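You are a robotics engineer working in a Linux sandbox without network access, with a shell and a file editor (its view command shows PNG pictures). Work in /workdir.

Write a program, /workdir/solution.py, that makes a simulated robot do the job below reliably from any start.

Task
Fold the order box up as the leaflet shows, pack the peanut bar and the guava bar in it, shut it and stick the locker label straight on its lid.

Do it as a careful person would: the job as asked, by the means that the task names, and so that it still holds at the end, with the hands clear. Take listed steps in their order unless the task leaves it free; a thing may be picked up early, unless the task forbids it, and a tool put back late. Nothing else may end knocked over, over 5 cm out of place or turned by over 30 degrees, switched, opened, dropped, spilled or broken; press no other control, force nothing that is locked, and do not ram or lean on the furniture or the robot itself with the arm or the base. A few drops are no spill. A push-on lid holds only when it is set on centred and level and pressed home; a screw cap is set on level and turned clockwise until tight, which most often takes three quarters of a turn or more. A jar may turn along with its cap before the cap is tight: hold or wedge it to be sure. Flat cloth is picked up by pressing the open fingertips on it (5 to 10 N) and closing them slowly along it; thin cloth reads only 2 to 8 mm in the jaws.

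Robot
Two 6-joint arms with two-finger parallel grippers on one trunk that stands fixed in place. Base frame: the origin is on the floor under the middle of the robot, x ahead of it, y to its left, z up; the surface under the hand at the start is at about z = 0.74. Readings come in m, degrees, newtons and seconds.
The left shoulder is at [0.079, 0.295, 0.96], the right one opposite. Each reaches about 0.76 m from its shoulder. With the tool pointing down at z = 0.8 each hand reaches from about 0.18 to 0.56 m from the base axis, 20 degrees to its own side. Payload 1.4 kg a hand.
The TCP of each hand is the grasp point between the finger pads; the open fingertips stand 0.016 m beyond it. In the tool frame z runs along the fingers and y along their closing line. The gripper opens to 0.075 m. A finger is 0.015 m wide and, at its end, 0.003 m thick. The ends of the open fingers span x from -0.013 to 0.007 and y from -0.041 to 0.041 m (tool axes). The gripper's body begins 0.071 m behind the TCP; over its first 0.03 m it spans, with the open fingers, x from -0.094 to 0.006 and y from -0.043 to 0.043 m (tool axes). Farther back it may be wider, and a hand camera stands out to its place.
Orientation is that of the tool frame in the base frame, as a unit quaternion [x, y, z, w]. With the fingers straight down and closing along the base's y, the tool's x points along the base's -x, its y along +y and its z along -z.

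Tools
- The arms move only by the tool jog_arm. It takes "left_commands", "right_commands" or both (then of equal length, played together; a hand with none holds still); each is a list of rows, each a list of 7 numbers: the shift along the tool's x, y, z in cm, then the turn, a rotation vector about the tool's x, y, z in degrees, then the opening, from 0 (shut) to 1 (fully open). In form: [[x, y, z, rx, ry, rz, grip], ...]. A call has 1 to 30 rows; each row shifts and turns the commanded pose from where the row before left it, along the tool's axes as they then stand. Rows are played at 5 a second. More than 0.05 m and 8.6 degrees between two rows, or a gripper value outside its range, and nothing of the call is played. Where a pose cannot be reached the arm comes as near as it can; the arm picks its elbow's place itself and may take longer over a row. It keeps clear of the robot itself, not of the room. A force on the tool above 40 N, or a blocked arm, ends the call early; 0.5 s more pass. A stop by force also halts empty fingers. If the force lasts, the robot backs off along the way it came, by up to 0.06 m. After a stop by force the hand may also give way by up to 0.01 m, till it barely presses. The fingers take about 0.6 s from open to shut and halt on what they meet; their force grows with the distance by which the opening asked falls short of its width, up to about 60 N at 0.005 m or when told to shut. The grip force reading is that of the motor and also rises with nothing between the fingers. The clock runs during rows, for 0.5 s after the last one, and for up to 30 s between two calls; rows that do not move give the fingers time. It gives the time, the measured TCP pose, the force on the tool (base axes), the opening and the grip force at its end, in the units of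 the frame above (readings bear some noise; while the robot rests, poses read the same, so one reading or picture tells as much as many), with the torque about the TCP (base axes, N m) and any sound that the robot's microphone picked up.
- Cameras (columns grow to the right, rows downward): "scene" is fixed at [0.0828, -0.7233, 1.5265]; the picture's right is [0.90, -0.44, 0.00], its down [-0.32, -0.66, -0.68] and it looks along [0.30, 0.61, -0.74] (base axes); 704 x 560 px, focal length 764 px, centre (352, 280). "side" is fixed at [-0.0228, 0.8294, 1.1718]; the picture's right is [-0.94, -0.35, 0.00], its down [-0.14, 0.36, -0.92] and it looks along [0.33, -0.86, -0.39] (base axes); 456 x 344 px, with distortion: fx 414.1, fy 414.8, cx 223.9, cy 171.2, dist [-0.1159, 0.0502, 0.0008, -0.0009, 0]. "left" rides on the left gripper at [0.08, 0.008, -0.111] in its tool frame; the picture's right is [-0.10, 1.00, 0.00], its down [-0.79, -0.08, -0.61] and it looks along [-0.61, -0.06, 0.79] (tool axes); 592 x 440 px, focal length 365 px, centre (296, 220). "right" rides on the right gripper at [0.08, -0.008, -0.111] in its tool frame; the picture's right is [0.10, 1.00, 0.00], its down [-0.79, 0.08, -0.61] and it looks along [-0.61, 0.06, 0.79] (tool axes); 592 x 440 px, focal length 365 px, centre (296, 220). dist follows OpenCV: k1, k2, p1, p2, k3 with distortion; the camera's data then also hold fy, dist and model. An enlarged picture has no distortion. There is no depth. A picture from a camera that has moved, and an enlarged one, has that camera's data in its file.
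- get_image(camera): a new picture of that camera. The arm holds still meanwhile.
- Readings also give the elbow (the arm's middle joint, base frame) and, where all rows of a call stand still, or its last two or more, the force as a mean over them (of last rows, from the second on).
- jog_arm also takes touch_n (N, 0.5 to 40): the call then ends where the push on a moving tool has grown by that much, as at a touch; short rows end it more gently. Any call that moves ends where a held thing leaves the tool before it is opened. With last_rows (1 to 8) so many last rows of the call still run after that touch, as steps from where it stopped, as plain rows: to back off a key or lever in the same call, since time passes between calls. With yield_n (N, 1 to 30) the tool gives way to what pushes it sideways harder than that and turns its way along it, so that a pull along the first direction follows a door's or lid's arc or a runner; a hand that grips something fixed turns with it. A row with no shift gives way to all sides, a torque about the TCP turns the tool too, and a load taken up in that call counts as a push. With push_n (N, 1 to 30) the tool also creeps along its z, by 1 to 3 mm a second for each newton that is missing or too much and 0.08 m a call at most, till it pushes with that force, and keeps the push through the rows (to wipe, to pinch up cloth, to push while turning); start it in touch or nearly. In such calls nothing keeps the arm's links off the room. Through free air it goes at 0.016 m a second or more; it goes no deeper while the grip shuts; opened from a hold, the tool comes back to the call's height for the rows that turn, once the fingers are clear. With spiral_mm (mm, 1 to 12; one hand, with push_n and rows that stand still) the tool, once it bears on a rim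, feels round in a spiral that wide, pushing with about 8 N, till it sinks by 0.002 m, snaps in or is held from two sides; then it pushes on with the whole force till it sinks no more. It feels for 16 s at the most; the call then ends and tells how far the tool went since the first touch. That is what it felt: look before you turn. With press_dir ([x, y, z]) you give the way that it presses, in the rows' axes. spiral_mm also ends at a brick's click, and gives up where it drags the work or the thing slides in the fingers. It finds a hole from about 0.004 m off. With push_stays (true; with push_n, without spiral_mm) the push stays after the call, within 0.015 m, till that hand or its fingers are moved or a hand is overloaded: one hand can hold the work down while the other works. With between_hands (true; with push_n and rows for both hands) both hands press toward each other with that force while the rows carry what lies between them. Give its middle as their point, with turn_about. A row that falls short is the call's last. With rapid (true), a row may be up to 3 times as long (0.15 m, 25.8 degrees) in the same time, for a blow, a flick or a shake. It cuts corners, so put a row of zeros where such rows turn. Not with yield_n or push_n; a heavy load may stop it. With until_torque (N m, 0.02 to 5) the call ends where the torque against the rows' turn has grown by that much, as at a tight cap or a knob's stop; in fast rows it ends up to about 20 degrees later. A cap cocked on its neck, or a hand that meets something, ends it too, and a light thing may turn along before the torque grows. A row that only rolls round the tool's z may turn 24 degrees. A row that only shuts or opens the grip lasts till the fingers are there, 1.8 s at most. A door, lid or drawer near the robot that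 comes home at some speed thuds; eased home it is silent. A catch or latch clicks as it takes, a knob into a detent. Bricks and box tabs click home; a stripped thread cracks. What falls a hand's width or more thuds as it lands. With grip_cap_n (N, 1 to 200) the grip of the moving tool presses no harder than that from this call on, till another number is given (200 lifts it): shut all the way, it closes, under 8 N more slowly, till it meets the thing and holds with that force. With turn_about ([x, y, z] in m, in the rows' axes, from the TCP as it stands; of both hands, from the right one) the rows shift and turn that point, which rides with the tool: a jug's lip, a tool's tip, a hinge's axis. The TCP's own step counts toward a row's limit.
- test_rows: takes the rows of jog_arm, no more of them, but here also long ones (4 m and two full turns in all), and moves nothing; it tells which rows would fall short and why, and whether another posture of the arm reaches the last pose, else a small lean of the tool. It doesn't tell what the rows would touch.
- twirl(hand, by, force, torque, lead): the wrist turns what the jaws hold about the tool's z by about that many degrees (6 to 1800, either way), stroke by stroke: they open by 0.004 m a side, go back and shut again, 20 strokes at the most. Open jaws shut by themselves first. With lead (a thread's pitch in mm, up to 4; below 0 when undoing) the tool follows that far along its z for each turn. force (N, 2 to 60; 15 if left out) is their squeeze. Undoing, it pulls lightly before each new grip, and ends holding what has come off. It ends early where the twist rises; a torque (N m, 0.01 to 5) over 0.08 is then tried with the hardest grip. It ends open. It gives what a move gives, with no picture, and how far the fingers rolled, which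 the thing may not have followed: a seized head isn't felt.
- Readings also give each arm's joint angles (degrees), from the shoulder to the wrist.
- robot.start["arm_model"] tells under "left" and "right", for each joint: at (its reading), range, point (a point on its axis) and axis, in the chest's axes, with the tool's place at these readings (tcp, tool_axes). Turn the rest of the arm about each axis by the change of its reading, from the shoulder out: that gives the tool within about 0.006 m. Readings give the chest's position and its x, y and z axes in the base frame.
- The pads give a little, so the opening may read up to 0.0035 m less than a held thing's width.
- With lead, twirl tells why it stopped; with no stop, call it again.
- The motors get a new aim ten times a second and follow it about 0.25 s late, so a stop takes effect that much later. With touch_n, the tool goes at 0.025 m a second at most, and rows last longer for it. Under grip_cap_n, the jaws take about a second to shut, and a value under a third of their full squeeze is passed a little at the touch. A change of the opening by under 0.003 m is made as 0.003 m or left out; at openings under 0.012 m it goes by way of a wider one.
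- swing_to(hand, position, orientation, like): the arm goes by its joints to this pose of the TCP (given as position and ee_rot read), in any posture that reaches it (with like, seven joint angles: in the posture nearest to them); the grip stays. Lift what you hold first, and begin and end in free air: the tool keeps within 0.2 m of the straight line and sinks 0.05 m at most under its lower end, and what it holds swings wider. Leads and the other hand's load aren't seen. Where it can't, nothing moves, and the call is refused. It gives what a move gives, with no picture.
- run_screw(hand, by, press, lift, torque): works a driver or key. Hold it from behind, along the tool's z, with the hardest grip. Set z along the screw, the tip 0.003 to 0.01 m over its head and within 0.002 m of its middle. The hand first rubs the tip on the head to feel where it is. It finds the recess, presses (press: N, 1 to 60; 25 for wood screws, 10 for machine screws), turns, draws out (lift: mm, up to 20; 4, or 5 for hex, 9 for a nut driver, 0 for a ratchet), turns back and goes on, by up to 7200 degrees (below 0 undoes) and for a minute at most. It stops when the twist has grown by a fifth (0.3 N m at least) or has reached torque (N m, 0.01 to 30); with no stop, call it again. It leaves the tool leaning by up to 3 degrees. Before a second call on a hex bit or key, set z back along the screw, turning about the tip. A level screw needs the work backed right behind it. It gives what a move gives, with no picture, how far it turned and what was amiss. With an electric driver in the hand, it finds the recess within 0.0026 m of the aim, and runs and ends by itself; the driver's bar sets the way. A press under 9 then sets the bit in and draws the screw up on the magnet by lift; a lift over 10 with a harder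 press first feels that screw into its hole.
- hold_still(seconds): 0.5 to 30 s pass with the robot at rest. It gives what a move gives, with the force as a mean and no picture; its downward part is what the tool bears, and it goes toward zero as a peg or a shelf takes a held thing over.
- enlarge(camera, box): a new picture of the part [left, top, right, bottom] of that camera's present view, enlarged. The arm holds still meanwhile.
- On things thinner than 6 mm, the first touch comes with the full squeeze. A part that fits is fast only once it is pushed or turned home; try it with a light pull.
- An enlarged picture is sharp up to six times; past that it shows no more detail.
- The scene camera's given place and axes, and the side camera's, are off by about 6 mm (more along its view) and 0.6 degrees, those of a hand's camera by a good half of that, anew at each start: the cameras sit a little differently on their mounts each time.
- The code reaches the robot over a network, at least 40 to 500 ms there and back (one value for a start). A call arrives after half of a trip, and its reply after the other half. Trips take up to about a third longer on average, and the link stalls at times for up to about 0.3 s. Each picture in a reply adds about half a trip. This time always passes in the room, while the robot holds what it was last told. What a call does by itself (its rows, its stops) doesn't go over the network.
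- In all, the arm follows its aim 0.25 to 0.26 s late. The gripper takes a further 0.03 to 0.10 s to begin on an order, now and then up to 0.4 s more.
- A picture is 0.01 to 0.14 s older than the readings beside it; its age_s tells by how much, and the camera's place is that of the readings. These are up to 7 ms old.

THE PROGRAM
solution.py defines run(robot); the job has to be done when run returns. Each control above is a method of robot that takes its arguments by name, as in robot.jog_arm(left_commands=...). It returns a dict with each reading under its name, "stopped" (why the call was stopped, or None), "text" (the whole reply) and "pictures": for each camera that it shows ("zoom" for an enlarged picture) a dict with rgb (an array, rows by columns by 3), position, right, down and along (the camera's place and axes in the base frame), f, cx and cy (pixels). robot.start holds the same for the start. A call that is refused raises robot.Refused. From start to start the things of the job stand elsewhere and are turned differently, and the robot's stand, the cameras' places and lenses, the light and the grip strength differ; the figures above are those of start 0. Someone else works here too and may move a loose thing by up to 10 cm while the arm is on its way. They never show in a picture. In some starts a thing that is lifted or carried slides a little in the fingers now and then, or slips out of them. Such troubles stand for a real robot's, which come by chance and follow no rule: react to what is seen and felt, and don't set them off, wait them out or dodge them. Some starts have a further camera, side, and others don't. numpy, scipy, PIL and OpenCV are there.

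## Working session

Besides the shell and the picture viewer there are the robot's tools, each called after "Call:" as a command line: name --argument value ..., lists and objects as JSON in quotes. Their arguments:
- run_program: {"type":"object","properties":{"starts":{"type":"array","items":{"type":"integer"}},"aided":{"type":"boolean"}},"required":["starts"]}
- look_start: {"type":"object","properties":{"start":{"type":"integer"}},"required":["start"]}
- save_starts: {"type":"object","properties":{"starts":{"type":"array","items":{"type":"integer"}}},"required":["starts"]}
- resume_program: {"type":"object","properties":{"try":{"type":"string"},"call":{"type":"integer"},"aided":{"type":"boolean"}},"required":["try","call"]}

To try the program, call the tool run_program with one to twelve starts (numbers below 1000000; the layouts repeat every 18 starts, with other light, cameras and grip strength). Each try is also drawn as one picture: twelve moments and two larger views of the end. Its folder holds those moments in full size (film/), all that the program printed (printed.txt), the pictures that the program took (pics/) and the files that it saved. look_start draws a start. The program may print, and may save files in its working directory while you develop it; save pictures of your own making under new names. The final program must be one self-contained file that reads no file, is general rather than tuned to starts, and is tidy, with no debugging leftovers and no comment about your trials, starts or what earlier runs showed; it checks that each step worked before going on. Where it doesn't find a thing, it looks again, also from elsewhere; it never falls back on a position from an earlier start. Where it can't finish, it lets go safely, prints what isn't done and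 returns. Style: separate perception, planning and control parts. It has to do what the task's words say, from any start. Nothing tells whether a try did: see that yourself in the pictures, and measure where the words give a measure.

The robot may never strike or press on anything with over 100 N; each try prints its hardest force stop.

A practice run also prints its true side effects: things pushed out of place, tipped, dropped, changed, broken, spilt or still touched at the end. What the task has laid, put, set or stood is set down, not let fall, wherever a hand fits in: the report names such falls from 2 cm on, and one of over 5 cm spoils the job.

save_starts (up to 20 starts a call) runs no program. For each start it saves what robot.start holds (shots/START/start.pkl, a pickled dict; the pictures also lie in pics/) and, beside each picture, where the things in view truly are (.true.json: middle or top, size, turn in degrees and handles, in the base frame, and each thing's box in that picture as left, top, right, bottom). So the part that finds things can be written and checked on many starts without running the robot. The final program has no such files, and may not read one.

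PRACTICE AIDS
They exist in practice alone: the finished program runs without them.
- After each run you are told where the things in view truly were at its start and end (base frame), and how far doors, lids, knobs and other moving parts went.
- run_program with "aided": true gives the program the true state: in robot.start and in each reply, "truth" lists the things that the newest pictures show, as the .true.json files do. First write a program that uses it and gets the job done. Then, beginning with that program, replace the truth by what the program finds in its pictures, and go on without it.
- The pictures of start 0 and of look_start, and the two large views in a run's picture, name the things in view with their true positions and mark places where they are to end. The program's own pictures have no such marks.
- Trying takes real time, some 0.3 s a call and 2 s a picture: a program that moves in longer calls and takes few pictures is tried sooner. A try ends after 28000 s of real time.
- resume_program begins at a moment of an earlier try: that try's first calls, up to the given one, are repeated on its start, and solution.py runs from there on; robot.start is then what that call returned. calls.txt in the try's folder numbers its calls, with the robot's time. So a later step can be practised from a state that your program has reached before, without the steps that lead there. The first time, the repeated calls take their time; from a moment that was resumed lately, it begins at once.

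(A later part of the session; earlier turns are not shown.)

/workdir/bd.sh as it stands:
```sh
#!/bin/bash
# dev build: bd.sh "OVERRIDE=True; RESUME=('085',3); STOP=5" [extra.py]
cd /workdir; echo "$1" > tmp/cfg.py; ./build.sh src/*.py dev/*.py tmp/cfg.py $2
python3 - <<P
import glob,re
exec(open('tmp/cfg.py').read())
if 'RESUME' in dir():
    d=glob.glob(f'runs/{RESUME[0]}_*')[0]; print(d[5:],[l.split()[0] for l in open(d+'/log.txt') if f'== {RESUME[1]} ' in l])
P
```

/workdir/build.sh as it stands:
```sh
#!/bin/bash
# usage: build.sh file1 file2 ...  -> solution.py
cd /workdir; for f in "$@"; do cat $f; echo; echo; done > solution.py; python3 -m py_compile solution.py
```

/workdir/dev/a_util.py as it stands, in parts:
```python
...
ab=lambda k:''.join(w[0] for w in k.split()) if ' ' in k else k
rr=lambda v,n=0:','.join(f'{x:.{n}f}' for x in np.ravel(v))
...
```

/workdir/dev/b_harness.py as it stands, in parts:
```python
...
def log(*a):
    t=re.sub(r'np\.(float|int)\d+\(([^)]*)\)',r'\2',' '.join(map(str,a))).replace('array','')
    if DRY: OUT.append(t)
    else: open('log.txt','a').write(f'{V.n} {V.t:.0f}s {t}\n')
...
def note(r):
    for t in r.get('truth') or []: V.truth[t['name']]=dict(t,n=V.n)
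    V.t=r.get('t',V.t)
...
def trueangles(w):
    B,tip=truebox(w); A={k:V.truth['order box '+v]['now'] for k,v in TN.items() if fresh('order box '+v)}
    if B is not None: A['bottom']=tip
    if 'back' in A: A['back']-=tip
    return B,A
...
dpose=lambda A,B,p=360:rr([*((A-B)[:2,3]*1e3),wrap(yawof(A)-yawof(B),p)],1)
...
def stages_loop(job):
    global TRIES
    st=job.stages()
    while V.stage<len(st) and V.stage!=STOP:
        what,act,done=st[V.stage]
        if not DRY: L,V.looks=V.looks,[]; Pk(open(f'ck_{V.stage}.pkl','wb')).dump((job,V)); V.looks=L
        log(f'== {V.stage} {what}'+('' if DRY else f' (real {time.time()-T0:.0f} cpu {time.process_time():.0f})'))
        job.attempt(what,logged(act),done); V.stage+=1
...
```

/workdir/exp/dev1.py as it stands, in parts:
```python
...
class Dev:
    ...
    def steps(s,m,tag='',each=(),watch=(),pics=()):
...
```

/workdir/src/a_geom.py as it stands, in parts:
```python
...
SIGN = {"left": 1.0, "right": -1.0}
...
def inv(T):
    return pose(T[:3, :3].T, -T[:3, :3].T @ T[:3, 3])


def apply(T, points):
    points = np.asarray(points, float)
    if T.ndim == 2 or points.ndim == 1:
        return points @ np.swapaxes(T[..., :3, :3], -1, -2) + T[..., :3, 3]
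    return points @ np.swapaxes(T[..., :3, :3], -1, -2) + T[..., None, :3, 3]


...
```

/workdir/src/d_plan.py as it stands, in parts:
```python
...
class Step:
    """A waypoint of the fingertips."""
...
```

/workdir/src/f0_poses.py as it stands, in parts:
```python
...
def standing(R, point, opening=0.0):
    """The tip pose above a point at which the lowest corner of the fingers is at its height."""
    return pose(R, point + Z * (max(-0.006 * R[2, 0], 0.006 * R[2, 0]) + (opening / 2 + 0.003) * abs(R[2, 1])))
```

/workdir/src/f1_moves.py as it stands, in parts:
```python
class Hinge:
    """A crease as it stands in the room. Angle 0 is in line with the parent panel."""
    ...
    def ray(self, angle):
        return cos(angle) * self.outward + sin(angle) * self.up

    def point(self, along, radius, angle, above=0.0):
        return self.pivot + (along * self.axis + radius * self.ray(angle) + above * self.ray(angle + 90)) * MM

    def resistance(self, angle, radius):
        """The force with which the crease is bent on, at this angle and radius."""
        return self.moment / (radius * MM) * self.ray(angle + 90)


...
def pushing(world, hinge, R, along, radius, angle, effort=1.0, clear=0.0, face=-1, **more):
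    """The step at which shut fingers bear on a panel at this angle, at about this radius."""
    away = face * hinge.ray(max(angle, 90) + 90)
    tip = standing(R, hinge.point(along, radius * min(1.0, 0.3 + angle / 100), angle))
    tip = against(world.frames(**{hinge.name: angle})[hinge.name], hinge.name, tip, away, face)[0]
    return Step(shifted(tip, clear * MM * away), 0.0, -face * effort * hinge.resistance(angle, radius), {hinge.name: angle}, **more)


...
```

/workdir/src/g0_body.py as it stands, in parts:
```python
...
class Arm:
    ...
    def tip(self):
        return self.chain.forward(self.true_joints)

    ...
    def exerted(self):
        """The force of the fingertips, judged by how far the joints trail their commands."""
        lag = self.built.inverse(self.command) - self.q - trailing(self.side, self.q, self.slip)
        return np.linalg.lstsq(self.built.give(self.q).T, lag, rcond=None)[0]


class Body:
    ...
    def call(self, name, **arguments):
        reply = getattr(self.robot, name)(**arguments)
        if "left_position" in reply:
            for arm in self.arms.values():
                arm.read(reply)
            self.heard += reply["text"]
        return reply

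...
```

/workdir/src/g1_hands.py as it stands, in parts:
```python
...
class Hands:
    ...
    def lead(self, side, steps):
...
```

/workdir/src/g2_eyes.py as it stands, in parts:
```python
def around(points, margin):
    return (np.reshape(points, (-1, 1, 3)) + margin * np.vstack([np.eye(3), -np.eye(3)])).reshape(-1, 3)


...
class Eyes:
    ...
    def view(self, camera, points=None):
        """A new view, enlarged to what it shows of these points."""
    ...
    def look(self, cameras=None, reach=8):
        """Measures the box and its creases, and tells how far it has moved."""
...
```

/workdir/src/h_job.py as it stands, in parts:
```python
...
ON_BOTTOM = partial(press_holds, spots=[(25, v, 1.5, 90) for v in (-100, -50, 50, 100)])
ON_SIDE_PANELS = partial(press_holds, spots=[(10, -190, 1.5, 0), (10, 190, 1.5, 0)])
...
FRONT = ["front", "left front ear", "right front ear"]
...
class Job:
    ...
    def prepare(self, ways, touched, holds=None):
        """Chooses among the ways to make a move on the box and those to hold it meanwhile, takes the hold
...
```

View /workdir/runs/086_start2/film.png

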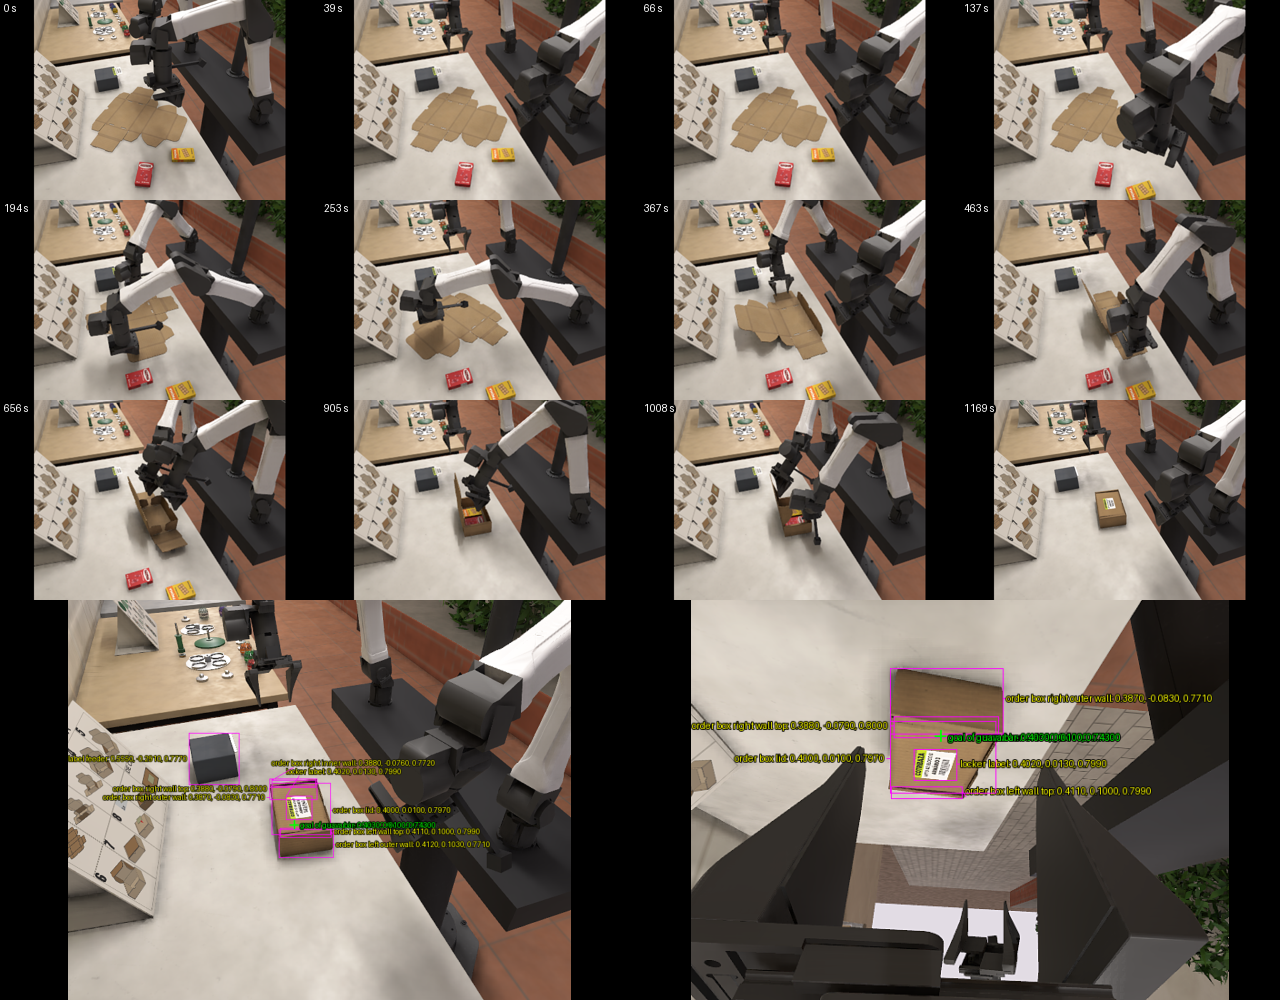

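```bash
cd /workdir; for s in 0 7 11; do echo "### $s"; grep -v "spot\|shot failed" runs/086_start$s/log.txt | cut -c1-170; done
```

```text
### 0
0 0s == 0 finding the things (real 0 cpu 0)
42 62s    edge 0.180 leaflet 660,-122,2.0
61 95s    look 0.97 box 339,11,18.6
82 130s    cal 1.11 1.5,5.2,-1.1,-0.0,-0.8 -9.2,-5.1,1.6,-0.0,-0.3 G 1.0,2.5,-0.1
130 187s    edge 0.192 leaflet 671,-137,2.0
130 187s == 1 breaking the creases (real 155 cpu 7)
130 187s  # bar_shifts L ((0, 0), ([0.44, 0.36])) c0.6 
153 250s    look 0.97 box 347,11,18.9
153 250s  # first_folds R (-50, -1) c1.5  | hold L (100, -40, 1.5) c0.7 
170 282s    look 0.97 TILT8 bottom=8
182 317s    look 0.92 TILT35 bottom=35 front=50
187 324s    look 0.94 box 363,32,4.7 bottom=0 front=46 back=28
187 324s == 2 front wall (real 396 cpu 51)
187 324s  # front_wall_folds L (-90, (-12, 25), 40) c0.5  | hold R (25, -50, 1.5, 90) c0.0 
203 360s    look 0.87 front=82
203 360s == 3 back wall (real 457 cpu 53)
203 360s  # back_wall_folds L (0, 15) c2.6  | hold R (10, -190, 1.5, 0) c0.3 
222 408s    look 0.82 back=80
222 408s == 4 left front ear (real 541 cpu 54)
222 408s  # box_returns L (1, 0, 38) c0.0 
239 436s    look 0.88 box 383,28,0.1
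239 436s  # ear_folds L (0, 0) c0.2  | hold R (0, -100, 1.5, 90) c0.2 
257 478s    look 0.90 front=79 back=76? lfe=94
257 478s == 5 left back ear (real 660 cpu 56)
257 478s  # ear_folds L (0, 0) c1.0 lfe:0@8 | hold R (10, -190, 1.5, 0) c0.0 
276 523s    look 0.85 back=73? lfe=76(!86) lbe=91
276 523s == 6 right front ear (real 741 cpu 57)
276 523s  # ear_folds R (0, 0) c0.2  | hold L (10, 190, 1.5, 0) c0.0 
297 574s    look 0.82 front=71? rfe=95
297 574s == 7 right back ear (real 828 cpu 58)
297 574s  # ear_folds R (0, 0) c0.2 rfe:3@10 | hold same
301 579s    look 0.84 front=75?
309 602s    look 0.84 rfe=88 rbe=90
309 602s == 8 left side wall (real 887 cpu 59)
309 602s  # back_wall_folds R (-30, 0) c0.0  | hold same
320 626s    look 0.83 back=80
320 626s  # side_lifts L (-1, 0) c0.3  | hold R (-10, -30.0, 1.5, 90) c0.2 
327 643s    look 0.96 front=78
340 672s    look 0.92 lo=16(!21) lt=13(!1)
340 672s  # side_rolls L (-1, 24, -10) c9.3 tuck:-1@14 | hold R (32, 6) c4.0 
355 699s    look 0.77 box 390,24,-2.4 front=91 back=91 lo=7? rfe=118(!89) rbe=121(!98)
359 722s   >> stopped in row 13 (left hand): the held thing left the tool; the commanded pose is now the measured one
370 734s    look 0.79 box 387,15,-4.3 front=88 back=81? lfe=89(!74) lbe=86(!92) lo=52(!104) lt=50(!84) li=64(!9) rfe=112 rbe=116(!124)
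370 734s   FAIL the tabs aren't in their slots ['roll_side']
382 756s    look 0.71 box 392,15,-5.3 front=83? lfe=87? rfe=95(!103) rbe=90(!111)
382 756s  # side_rolls L (-1, 24, -10) c7.9 tuck:-3@13 | hold R (32, 4) c1.8 
386 762s    look 0.92 back=76 lfe=89
395 779s    look 0.81 front=92 back=89 rfe=120(!98) rbe=116(!96)
399 801s   >> stopped in row 10 (left hand): the force on the tool passed its limit at 45 N (the readings are from after the
401 803s   FAIL a move ended early: stopped in row 10 (left hand): the force on the tool passed its limit at 45 N (the readings are from after the stop); the commanded po
413 823s    look 0.75 box 401,-3,-11.3 front=81? back=74? lfe=93? lo=67? lt=52(!-2) li=63(!103) rfe=95(!114) rbe=90(!120)
413 823s  # box_returns L (1, 0, -38) c0.0 
417 830s    look 0.84 lbe=89
429 846s    look 0.81 box 387,25,-0.4
429 846s  # side_rolls L (-1, 24, -10) c8.2 tuck:-2@13 | hold R (32, 4) c1.8 
434 856s    look 0.85 lo=64? li=66?
442 870s    look 0.79 box 392,19,-6.0 front=92 back=80 lbe=86? lo=42(!67) li=63 rfe=111(!95) rbe=115(!97)
445 878s  # side_rolls L (-1, 24, -10) c8.9 tuck:-6@13 | hold R (32, 4) c1.8 
450 883s    look 0.86 box 395,14,-5.7 front=81 rfe=95(!102) rbe=90(!114)
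462 899s    look 0.52 box 399,7,-9.8 E-4.9,1.5,4.3 front=92(!79) back=84 lfe=88? rfe=115(!97) rbe=120(!94)
465 909s  # side_rolls L (-1, 24, -10) c7.6 tuck:-7@11 li:4@18 | hold R (32, 2) c0.4 
470 915s    look 0.82 box 406,-0,-13.9 front=81 back=78 lfe=94(!86) lbe=90? lo=39? rfe=95(!113) rbe=90(!119)
478 929s    look 0.88 box 409,-1,-16.6 front=92(!118) lo=42 rfe=110(!96) rbe=111(!94)
482 951s   >> stopped in row 10 (left hand): the force on the tool passed its limit at 42 N (the readings are from after the
484 953s   FAIL a move ended early: stopped in row 10 (left hand): the force on the tool passed its limit at 42 N (the readings are from after the stop); the commanded po
484 953s EXC Failure('a move ended early: stopped in row 10 (left hand): the force on the tool passed its limit at 42 N (the readings are from after the stop); the comman
484 953s end real 1580 cpu 70 pics 247
### 7
0 0s == 0 finding the things (real 0 cpu 0)
16 8s    edge 0.222 leaflet 745,-69,8.0
31 38s    look 0.88 box 374,-114,-14.6
52 71s    cal 0.76 3.1,0.6,-3.5,0.1,-0.5 -5.8,0.3,0.9,-0.1,-0.4 G 2.0,-2.6,-0.1
61 71s    edge 0.240 leaflet 739,-47,10.0
61 71s == 1 breaking the creases (real 69 cpu 6)
61 71s  # bar_shifts L ((0, 0), ([0.41, 0.36])) c0.6 
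69 125s   FAIL the peanut bar isn't in the fingers ['break_creases', 'place_blank', 'shift_bar', 'carry_bar']
77 136s    look 0.92 box 377,-115,-14.7
77 136s  # bar_shifts L ((0, 0), ([0.41, 0.36])) c0.6 
82 173s  # bar_shifts L ((0, 0), ([0.41, 0.36])) c0.6 
99 198s  # bar_shifts L ((-15, 0), ([0.56, 0.24])) c1.1 
124 232s  # slide_blank L ((-35, 185), 0, (0, 0)) c0.5 
124 232s  #  beside R ((35, -185), 0, (0, 0)) c0.6 
134 250s    look 0.87 box 388,-56,-11.9
134 250s  # slide_blank L ((-35, 185), 0, (0, 0)) c0.5 
134 250s  #  beside R ((35, -185), 0, (0, 0)) c0.6 
144 264s    look 0.89 box 395,3,-9.1
144 264s  # first_folds L (50, 1) c2.3 ARM:17@25 | hold R (100, 40, 1.5) c0.4 
161 297s    look 0.86 TILT7 bottom=7
174 333s    look 0.89 TILT35 bottom=35 front=49
179 340s    look 0.85 box 377,21,-2.6 bottom=0 front=46 back=30
179 340s == 2 front wall (real 487 cpu 87)
179 340s  # front_wall_folds R (90, (-12, -25), -40) c0.3  | hold L (25, 50, 1.5, 90) c0.0 
195 373s    look 0.89 front=82
195 373s == 3 back wall (real 544 cpu 89)
195 373s  # back_wall_folds R (30, 15) c2.1  | hold L (10, 190, 1.5, 0) c0.3 
214 418s    look 0.80 back=79
214 418s == 4 left front ear (real 624 cpu 90)
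214 418s  # ear_folds L (0, 0) c0.2  | hold R (0, -100, 1.5, 90) c0.2 
225 438s    look 0.80 lid=3?
235 461s    look 0.80 front=77 lfe=94
235 461s == 5 left back ear (real 707 cpu 92)
235 461s  # ear_folds L (0, 0) c1.1 lfe:0@8 | hold R (10, -190, 1.5, 0) c0.2 
256 505s    look 0.80 back=71? lfe=80 lbe=92
256 505s == 6 right front ear (real 782 cpu 93)
256 505s  # ear_folds R (0, 0) c0.2  | hold L (10, 190, 1.5, 0) c0.0 
263 521s    look 0.80 box 378,23,-2.6
279 555s    look 0.84 front=81? rfe=91
279 555s == 7 right back ear (real 865 cpu 94)
279 555s  # ear_folds R (0, 0) c0.6 rfe:0@7 | hold same
292 582s    look 0.82 rbe=91
292 582s == 8 left side wall (real 920 cpu 95)
292 582s  # back_wall_folds R (-30, 0) c0.0  | hold same
303 604s    look 0.89 back=80
303 604s  # side_lifts L (-1, 0) c0.4  | hold R (-10, -30.0, 1.5, 90) c0.2 rfe:5@0
325 648s    look 0.85 lo=17(!23) lt=12
325 648s  # side_rolls L (-1, 24, -10) c6.9 tuck:-3@14 ARM:18@12 | hold R (32, 2) c0.4 OWN:11@0
331 658s    look 0.88 lo=23? lt=1?
341 674s    look 0.78 box 380,24,-4.5 front=91 lo=8(!17) lt=12 rfe=106(!92) rbe=108(!93)
353 707s    look 0.79 lid=0? lfe=90 lbe=88 lo=52 lt=40(!65) li=67(!40)
353 707s   FAIL the tabs aren't in their slots ['roll_side']
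365 728s    look 0.83 box 380,17,-4.0 front=82? rfe=91 rbe=91
365 728s  # side_rolls L (-1, 24, -10) c5.9 tuck:0@11 li:3@18 ARM:19@11 | hold R (32, 2) c0.4 OWN:12@0
377 746s    look 0.78 front=88 back=84 rfe=105(!95) rbe=106(!95)
389 777s    look 0.85 box 387,14,-8.5 front=92 lfe=86 lbe=92 lo=21(!107) lt=36(!84) li=62(!103) rfe=110(!100) rbe=114 rw=-3?
389 777s   FAIL the tabs aren't in their slots ['roll_side']
401 797s    look 0.81 box 390,11,-10.6 front=84? back=81? lbe=87? rfe=91(!97) rbe=91(!103) rw=0
401 797s  # box_returns L (1, 0, 38) c0.0 
405 801s    look 0.80 lbe=92
416 816s    look 0.84 box 382,31,0.3 back=78 rw=-3?
416 816s  # side_rolls L (-1, 24, -10) c6.8 tuck:0@12 li:-3@19 ARM:19@12 | hold R (32, 2) c0.4 
421 824s    look 0.87 rw=0
430 838s    look 0.80 front=88 back=83 rfe=108(!94) rbe=110(!96)
436 865s   >> stopped in row 8 (right hand): the force on the tool passed its limit at 41 N (the readings are from after the
438 867s   FAIL a move ended early: stopped in row 8 (right hand): the force on the tool passed its limit at 41 N (the readings are from after the stop); the commanded po
438 867s EXC Failure('a move ended early: stopped in row 8 (right hand): the force on the tool passed its limit at 41 N (the readings are from after the stop); the comman
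438 867s end real 1502 cpu 103 pics 213
### 11
0 0s == 0 finding the things (real 0 cpu 1)
14 8s    edge 0.284 leaflet 798,95,-3.0
31 50s    look 0.97 box 440,111,-34.4
50 87s    cal 1.25 -1.8,7.8,-6.2,0.0,-0.9 6.1,0.8,-9.0,0.4,-1.1 G -12.3,1.3,0.1
56 87s    edge 0.276 leaflet 796,77,-3.0
56 87s == 1 breaking the creases (real 72 cpu 5)
56 87s  # first_folds L (-30, 1) c0.7  | hold R (100, -40, 1.5) c0.4 
60 122s    look 0.97 box 436,89,-33.8
73 147s    look 0.95 TILT8 bottom=8
85 185s    look 0.94 TILT34 bottom=34 front=52
90 194s    look 0.93 box 381,92,-5.8 bottom=0 front=48 back=28
90 194s == 2 front wall (real 254 cpu 33)
90 194s  # front_wall_folds L (90, (-12, 25), 40) c0.1  | hold R (25, -50, 1.5, 90) c0.0 
107 240s    look 0.91 front=81
107 240s == 3 back wall (real 309 cpu 35)
107 240s  # back_wall_folds R (30, 15) c2.2  | hold L (10, 190, 1.5, 0) c0.3 
126 292s    look 0.76 back=80
126 292s == 4 left front ear (real 395 cpu 37)
126 292s  # ear_folds L (0, 0) c0.2  | hold R (0, -100, 1.5, 90) c0.2 
145 343s    look 0.93 front=77 lid=3? lfe=95
145 343s == 5 left back ear (real 482 cpu 38)
145 343s  # ear_folds L (0, 0) c2.3 lfe:0@8 | hold R (0, -100, 1.5, 90) c0.3 OWN:14@0
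164 389s    look 0.92 back=72? lbe=90
164 389s == 6 right front ear (real 577 cpu 39)
164 389s  # ear_folds R (-15, 8) c1.2  | hold L (10, 190, 1.5, 0) c0.0 
183 440s    look 0.82 front=70? rfe=84
183 440s == 7 right back ear (real 666 cpu 40)
183 440s  # ear_folds R (0, 0) c2.4 feeder:7@0 rfe:1@7 | hold same
196 473s    look 0.84 rfe=67 rbe=93
196 473s == 8 left side wall (real 731 cpu 41)
196 473s  # box_returns L (1, 0, 38) c0.0 
213 508s    look 0.96 box 379,102,-0.7
213 508s  # front_wall_folds R (120, (-12, -25), 40) c0.1  | hold L (10, 190, 1.5, 0) c0.0 
230 548s    look 0.82 front=82
230 548s  # back_wall_folds R (0, 0) c-0.0  | hold same
241 576s    look 0.68 back=80
241 576s  # side_lifts L (-1, 0) c0.2  | hold R (-10, -30.0, 1.5, 90) c0.2 
252 601s    look 0.83 lid=0?
261 624s    look 0.82 lo=24
261 624s  # side_rolls L (-1, 24, -10) c4.4 tuck:-5@15 | hold R (32, 2) c0.4 
276 654s    look 0.91 box 376,103,-6.4 front=92 back=83 rfe=76 rbe=82(!97)
288 688s    look 0.81 front=123? lfe=90(!95) lbe=87 lo=52 lt=49 li=64
288 688s   FAIL the tabs aren't in their slots ['roll_side']
300 712s    look 0.80 front=82(!121) back=80?
300 712s  # box_returns L (1, 0, 38) c0.0 
315 736s    look 0.93 box 383,103,-0.1
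315 736s  # side_rolls L (-1, 24, -10) c3.7 tuck:-3@13 | hold R (32, 2) c0.4 
320 746s    look 0.91 lo=49? lt=53? li=59?
329 764s    look 0.80 box 382,105,-1.4 TILT2 front=92 back=90 lfe=87? lt=49 li=64 rfe=85 rbe=86(!79)
341 799s    look 0.88 front=87? lfe=91 lbe=90 lo=14 lt=50(!21) li=63(!91) rw=-3?
341 799s   FAIL the tabs aren't in their slots ['roll_side']
353 822s    look 0.93 front=82 back=80?
353 822s  # side_rolls L (-1, 24, -10) c3.2 tuck:-2@15 | hold R (32, 2) c0.4 
367 849s    look 0.85 box 382,103,-2.0 TILT2 front=92 back=92 lid=-2? lfe=88? lbe=85?
379 883s    look 0.90 lfe=91 lt=46(!7) li=59(!99)
379 883s   FAIL the tabs aren't in their slots ['roll_side']
379 883s EXC Failure("the tabs aren't in their slots") [('attempt', 2149), ('roll_side', 2293), ('expect', 2107)]
379 883s end real 1538 cpu 52 pics 190
```

```bash
cd /workdir
cat > exp/e40.py <<'E'
def tr(job,side,names):
    a=job.hands.arms[side]; job.eyes.view('scene',around(job.world.box[:3,3]+.03*Z,.06)); B,A=trueangles(job.world)
    if names[0] not in A: job.eyes.view('side',around(job.world.box[:3,3]+.03*Z,.06)); B,A=trueangles(job.world)
    log('    ',' '.join(f'{ab(n)}={A[n]:.1f}' for n in names if n in A),'tip',rr(apply(inv(job.world.box),a.tip[:3,3])*1e3),'e',rr((a.tip-a.aim)[:3,3]*1e3),'f',rr(a.exerted(),1),'' if B is None else 'B'+dpose(V.G@B,job.world.box))
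    return A
def main(job):
    global STOP; STOP=2; stages_loop(job)
    S=int(os.getcwd().split('start')[-1]); w=job.world; h=job.hands
    FS={3:(7,11,16,22,30),5:(8,14,20),9:(8,13)}[S%18]
    move=job.prepare(partial(front_wall_folds,goal=142),FRONT,ON_BOTTOM)
    k=[i for i,s in enumerate(move.steps) if s.dwell][0]
    h.lead(move.side,[replace(s,dwell=0) for s in move.steps[:k+1]])
    hinge=Hinge(w,'front'); R=move.steps[k].tip[:3,:3]; N=['front','left front ear']; ang=tr(job,move.side,N).get('front',138); sts=[]
    for F in FS:
        st=pushing(w,hinge,R,move.note[2],45,ang+4); st.push=F*hinge.ray(ang+100); h.lead(move.side,[st,st]); ang=tr(job,move.side,N).get('front',ang+2); sts.append(st)
    h.body.call('hold_still',seconds=9); tr(job,move.side,N)
    h.lead(move.side,sts[::-1]+[replace(move.steps[k],dwell=0)]+move.steps[k+1:]); job.eyes.look(); tr(job,move.side,N)
    move=job.prepare(partial(back_wall_folds,goal=135),['tuck'],ON_SIDE_PANELS); side=move.side
    k=[i for i,s in enumerate(move.steps) if s.dwell][0]
    h.lead(side,[replace(s,dwell=0) for s in move.steps[:k+1]])
    hinge=Hinge(w,'back'); R=move.steps[k].tip[:3,:3]; N=['back','lid',side+' wing',side+' back ear']; tr(job,side,N); sts=[]
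    for r in (150,110,75,48):
        st=Step(standing(R,hinge.point(-SIGN[side]*30,r,133,-6)),0.,hinge.resistance(133,r)); h.lead(side,[st]); ang=tr(job,side,N).get('back',133); sts.append(st)
    for F in FS:
        st=pushing(w,hinge,R,-SIGN[side]*30,48,ang+4); st.push=F*hinge.ray(ang+100); h.lead(side,[st,st]); ang=tr(job,side,N).get('back',ang+2); sts.append(st)
    h.body.call('hold_still',seconds=9); tr(job,side,N)
    h.lead(side,sts[::-1]+[replace(move.steps[k],dwell=0)]+move.steps[k+1:]); job.eyes.look(); tr(job,side,N+['front'])
E
./bd.sh "OVERRIDE=True; TRIES=3" exp/e40.py
```

```text
(no output)
```

Call:
run_program --starts '[3,5,9]' --aided true

```text
start 3: the program ran to its end; ended at 289 s after 168 calls; force stops 0; side effects: ob box left inner is still touched; picture: runs/087_start3/film.png
truly, at the start (base frame, m): order box middle [0.367, 0.088, 0.741], turned -108.0 degrees; peanut bar middle [0.354, 0.493, 0.748], turned 53.0 degrees; order box inside top [0.371, 0.087, 0.743], turned -108.0 degrees; guava bar middle [0.563, 0.324, 0.748], turned -10.0 degrees; locker label middle [0.464, -0.288, 0.815], turned -52.0 degrees; order box right front ear middle [0.252, 0.004, 0.741], turned to -0.0 degrees (shut 90.0, open 0.0); order box right wall top middle [0.32, -0.06, 0.741], turned to 0.0 degrees (shut 90.0, open 0.0); order box right outer wall middle [0.33, -0.029, 0.741], turned to -0.0 degrees (shut 90.0, open 0.0); order box right inner wall middle [0.31, -0.09, 0.741], turned to 0.0 degrees (shut 90.0, open 0.0); order box front wall middle [0.286, 0.114, 0.741], turned to 0.0 degrees (shut 90.0, open 0.0); order box right back ear middle [0.412, -0.047, 0.741], turned to 0.0 degrees (shut 90.0, open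 0.0); order box left front ear middle [0.322, 0.223, 0.741], turned to -0.0 degrees (shut 90.0, open 0.0); order box back wall middle [0.449, 0.062, 0.741], turned to -0.0 degrees (shut 90.0, open 0.0); order box left outer wall middle [0.405, 0.204, 0.741], turned to -0.0 degrees (shut 90.0, open 0.0); order box left wall top middle [0.415, 0.235, 0.741], turned to 0.0 degrees (shut 90.0, open 0.0); order box left inner wall middle [0.424, 0.265, 0.741], turned to 0.0 degrees (shut 90.0, open 0.0)
truly, at the end (base frame, m): order box middle [0.368, 0.068, 0.742], turned -94.0 degrees; peanut bar middle [0.354, 0.493, 0.748], turned 53.0 degrees; order box inside top [0.372, 0.067, 0.743], turned -94.0 degrees; guava bar middle [0.563, 0.324, 0.748], turned -10.0 degrees; locker label middle [0.464, -0.288, 0.815], turned -52.0 degrees; order box left inner wall middle [0.381, 0.254, 0.741], turned to 0.2 degrees (shut 90.0, open 0.0); order box left wall top middle [0.379, 0.222, 0.741], turned to -0.0 degrees (shut 90.0, open 0.0); order box left outer wall middle [0.377, 0.19, 0.742], turned to -0.3 degrees (shut 90.0, open 0.0); order box left back ear middle [0.445, 0.17, 0.772], turned to -44.8 degrees (shut 90.0, open 0.0); order box left front ear middle [0.298, 0.18, 0.767], turned to -44.3 degrees (shut 90.0, open 0.0); order box right lid wing middle [0.402, -0.038, 0.854], turned to -0.0 degrees (shut 90.0, open 0.0); order box left lid wing middle [0.416, 0.168, 0.854], turned to -0.0 degrees (shut 90.0, open 0.0); order box tuck flap middle [0.399, 0.065, 0.933], turned to 0.4 degrees (shut 90.0, open 0.0); order box lid middle [0.409, 0.065, 0.853], turned to -2.6 degrees (shut 90.0, open 0.0); order box right back ear middle [0.43, -0.045, 0.772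], turned to -44.8 degrees (shut 90.0, open 0.0); order box back wall middle [0.42, 0.064, 0.77], turned to 99.3 degrees (shut 90.0, open 0.0)
truly, parts that move: order box right front ear turns from 90 (shut) to 0 (open) degrees: -0 at the start, -77.9 to 0.8 on the way, -44 at the end; order box right wall top turns from 90 (shut) to 0 (open) degrees: 0 at the start, 0 to 0 on the way, 0 at the end; order box right outer wall turns from 90 (shut) to 0 (open) degrees: -0 at the start, -0 to 2.4 on the way, 0 at the end; order box right inner wall turns from 90 (shut) to 0 (open) degrees: 0 at the start, 0 to 0 on the way, -0 at the end; order box front wall turns from 90 (shut) to 0 (open) degrees: 0 at the start, 0 to 160.8 on the way, 81.7 at the end; order box right back ear turns from 90 (shut) to 0 (open) degrees: 0 at the start, -78.8 to 0.2 on the way, -44.8 at the end; order box left front ear turns from 90 (shut) to 0 (open) degrees: -0 at the start, -77.9 to -0 on the way, -44.3 at the end; order box back wall turns from 90 (shut) to 0 (open) degrees: -0 at the start, -0 to 162.8 on the way, 99.3 at the end

start 5: the program ran to its end; ended at 314 s after 180 calls; force stops 0; side effects: ob box left inner is still touched; picture: runs/087_start5/film.png
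truly, at the start (base frame, m): order box middle [0.343, 0.112, 0.741], turned -90.0 degrees; peanut bar middle [0.304, 0.381, 0.748], turned -28.0 degrees; order box inside top [0.347, 0.112, 0.743], turned -90.0 degrees; guava bar middle [0.4, 0.425, 0.748], turned -176.0 degrees; locker label middle [0.49, -0.283, 0.815], turned -78.0 degrees; order box right front ear middle [0.259, -0.003, 0.741], turned to -0.0 degrees (shut 90.0, open 0.0); order box right outer wall middle [0.344, -0.01, 0.741], turned to -0.0 degrees (shut 90.0, open 0.0); order box right wall top middle [0.344, -0.043, 0.741], turned to 0.0 degrees (shut 90.0, open 0.0); order box right inner wall middle [0.344, -0.074, 0.741], turned to 0.0 degrees (shut 90.0, open 0.0); order box front wall middle [0.257, 0.112, 0.741], turned to 0.0 degrees (shut 90.0, open 0.0); order box left outer wall middle [0.342, 0.235, 0.741], turned to -0.0 degrees (shut 90.0, open 0.0); order box left wall top middle [0.341, 0.267, 0.741], turned to 0.0 degrees (shut 90.0, open 0.0); order box left front ear middle [0.258, 0.226, 0.741], turned to -0.0 degrees (shut 90.0, open 0.0); order box right back ear middle [0.428, -0.002, 0.741], turned to 0.0 degrees (shut 90.0, open 0.0); order box left inner wall middle [0.341, 0.299, 0.741], turned to 0.0 degrees (shut 90.0, open 0.0); order box left back ear middle [0.426, 0.228, 0.741], turned to 0.0 degrees (shut 90.0, open 0.0)
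truly, at the end (base frame, m): order box middle [0.347, 0.026, 0.742], turned -95.0 degrees; peanut bar middle [0.304, 0.381, 0.748], turned -28.0 degrees; order box inside top [0.351, 0.026, 0.743], turned -95.0 degrees; guava bar middle [0.4, 0.425, 0.748], turned -176.0 degrees; locker label middle [0.49, -0.283, 0.815], turned -78.0 degrees; order box left inner wall middle [0.363, 0.212, 0.741], turned to 0.2 degrees (shut 90.0, open 0.0); order box left wall top middle [0.361, 0.181, 0.741], turned to -0.2 degrees (shut 90.0, open 0.0); order box left outer wall middle [0.358, 0.148, 0.742], turned to -0.0 degrees (shut 90.0, open 0.0); order box left back ear middle [0.425, 0.129, 0.771], turned to -40.2 degrees (shut 90.0, open 0.0); order box left front ear middle [0.281, 0.142, 0.766], turned to -38.9 degrees (shut 90.0, open 0.0); order box right lid wing middle [0.379, -0.08, 0.854], turned to -0.0 degrees (shut 90.0, open 0.0); order box left lid wing middle [0.397, 0.126, 0.854], turned to -0.0 degrees (shut 90.0, open 0.0); order box tuck flap middle [0.376, 0.024, 0.933], turned to 0.3 degrees (shut 90.0, open 0.0); order box right back ear middle [0.406, -0.088, 0.771], turned to -40.2 degrees (shut 90.0, open 0.0); order box lid middle [0.388, 0.023, 0.853], turned to 0.5 degrees (shut 90.0, open 0.0); order box back wall middle [0.4, 0.022, 0.77], turned to 97.7 degrees (shut 90.0, open 0.0)
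truly, parts that move: order box right front ear turns from 90 (shut) to 0 (open) degrees: -0 at the start, -69.4 to -0 on the way, -38.7 at the end; order box right outer wall turns from 90 (shut) to 0 (open) degrees: -0 at the start, -0 to 1 on the way, 0 at the end; order box right wall top turns from 90 (shut) to 0 (open) degrees: 0 at the start, 0 to 0 on the way, -0 at the end; order box right inner wall turns from 90 (shut) to 0 (open) degrees: 0 at the start, 0 to 0 on the way, 0 at the end; order box front wall turns from 90 (shut) to 0 (open) degrees: 0 at the start, 0 to 158.1 on the way, 80.9 at the end; order box left outer wall turns from 90 (shut) to 0 (open) degrees: -0 at the start, -0 to 2.3 on the way, -0 at the end; order box left wall top turns from 90 (shut) to 0 (open) degrees: 0 at the start, -0.2 to 1.8 on the way, -0.2 at the end; order box left front ear turns from 90 (shut) to 0 (open) degrees: -0 at the start, -69.4 to -0 on the way, -38.9 at the end

start 9: the program ran to its end; ended at 363 s after 195 calls; force stops 0; side effects: ob box right inner is still touched; picture: runs/087_start9/film.png
truly, at the start (base frame, m): order box middle [0.279, 0.074, 0.741], turned -80.0 degrees; peanut bar middle [0.357, 0.291, 0.748], turned 128.0 degrees; order box inside top [0.283, 0.074, 0.743], turned -80.0 degrees; guava bar middle [0.491, 0.35, 0.748], turned -134.0 degrees; locker label middle [0.355, -0.359, 0.815], turned -107.0 degrees; order box right outer wall middle [0.302, -0.047, 0.741], turned to -0.0 degrees (shut 90.0, open 0.0); order box right front ear middle [0.218, -0.054, 0.741], turned to -0.0 degrees (shut 90.0, open 0.0); order box right wall top middle [0.308, -0.079, 0.741], turned to 0.0 degrees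 (shut 90.0, open 0.0); order box left inner wall middle [0.246, 0.257, 0.741], turned to 0.0 degrees (shut 90.0, open 0.0); order box left wall top middle [0.251, 0.226, 0.741], turned to 0.0 degrees (shut 90.0, open 0.0); order box right inner wall middle [0.313, -0.11, 0.741], turned to 0.0 degrees (shut 90.0, open 0.0); order box left back ear middle [0.341, 0.202, 0.741], turned to 0.0 degrees (shut 90.0, open 0.0); order box left outer wall middle [0.257, 0.194, 0.741], turned to -0.0 degrees (shut 90.0, open 0.0); order box right back ear middle [0.383, -0.024, 0.741], turned to 0.0 degrees (shut 90.0, open 0.0); order box front wall middle [0.196, 0.058, 0.741], turned to 0.0 degrees (shut 90.0, open 0.0); order box left lid wing middle [0.428, 0.206, 0.741], turned to 0.0 degrees (shut 90.0, open 0.0)
truly, at the end (base frame, m): order box middle [0.355, 0.04, 0.742], turned -92.0 degrees; peanut bar middle [0.402, 0.482, 0.748], turned 90.0 degrees; order box inside top [0.358, 0.039, 0.743], turned -92.0 degrees; guava bar middle [0.491, 0.35, 0.748], turned -134.0 degrees; locker label middle [0.355, -0.359, 0.815], turned -107.0 degrees; order box right inner wall middle [0.347, -0.147, 0.741], turned to 0.2 degrees (shut 90.0, open 0.0); order box right wall top middle [0.348, -0.115, 0.741], turned to -0.2 degrees (shut 90.0, open 0.0); order box right outer wall middle [0.349, -0.083, 0.742], turned to 0.0 degrees (shut 90.0, open 0.0); order box right back ear middle [0.416, -0.076, 0.77], turned to -24.5 degrees (shut 90.0, open 0.0); order box right front ear middle [0.286, -0.072, 0.768], turned to -6.6 degrees (shut 90.0, open 0.0); order box left lid wing middle [0.41, 0.141, 0.855], turned to 0.2 degrees (shut 90.0, open 0.0); order box right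 lid wing middle [0.401, -0.066, 0.855], turned to 0.1 degrees (shut 90.0, open 0.0); order box tuck flap middle [0.401, 0.038, 0.934], turned to 0.5 degrees (shut 90.0, open 0.0); order box lid middle [0.406, 0.037, 0.854], turned to 1.5 degrees (shut 90.0, open 0.0); order box left back ear middle [0.425, 0.149, 0.77], turned to -24.5 degrees (shut 90.0, open 0.0); order box back wall middle [0.41, 0.037, 0.771], turned to 91.9 degrees (shut 90.0, open 0.0)
truly, parts that move: order box right outer wall turns from 90 (shut) to 0 (open) degrees: -0 at the start, -0 to 2.9 on the way, 0 at the end; order box right front ear turns from 90 (shut) to 0 (open) degrees: -0 at the start, -18.2 to -0 on the way, -6.6 at the end; order box right wall top turns from 90 (shut) to 0 (open) degrees: 0 at the start, -0.2 to 1.8 on the way, -0.2 at the end; order box left inner wall turns from 90 (shut) to 0 (open) degrees: 0 at the start, 0 to 0 on the way, 0 at the end; order box left wall top turns from 90 (shut) to 0 (open) degrees: 0 at the start, 0 to 0 on the way, -0 at the end; order box right inner wall turns from 90 (shut) to 0 (open) degrees: 0 at the start, 0 to 1.7 on the way, 0.2 at the end; order box left back ear turns from 90 (shut) to 0 (open) degrees: 0 at the start, -49.7 to 0.1 on the way, -24.5 at the end; order box left outer wall turns from 90 (shut) to 0 (open) degrees: -0 at the start, -0 to 1.7 on the way, -0 at the end
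```

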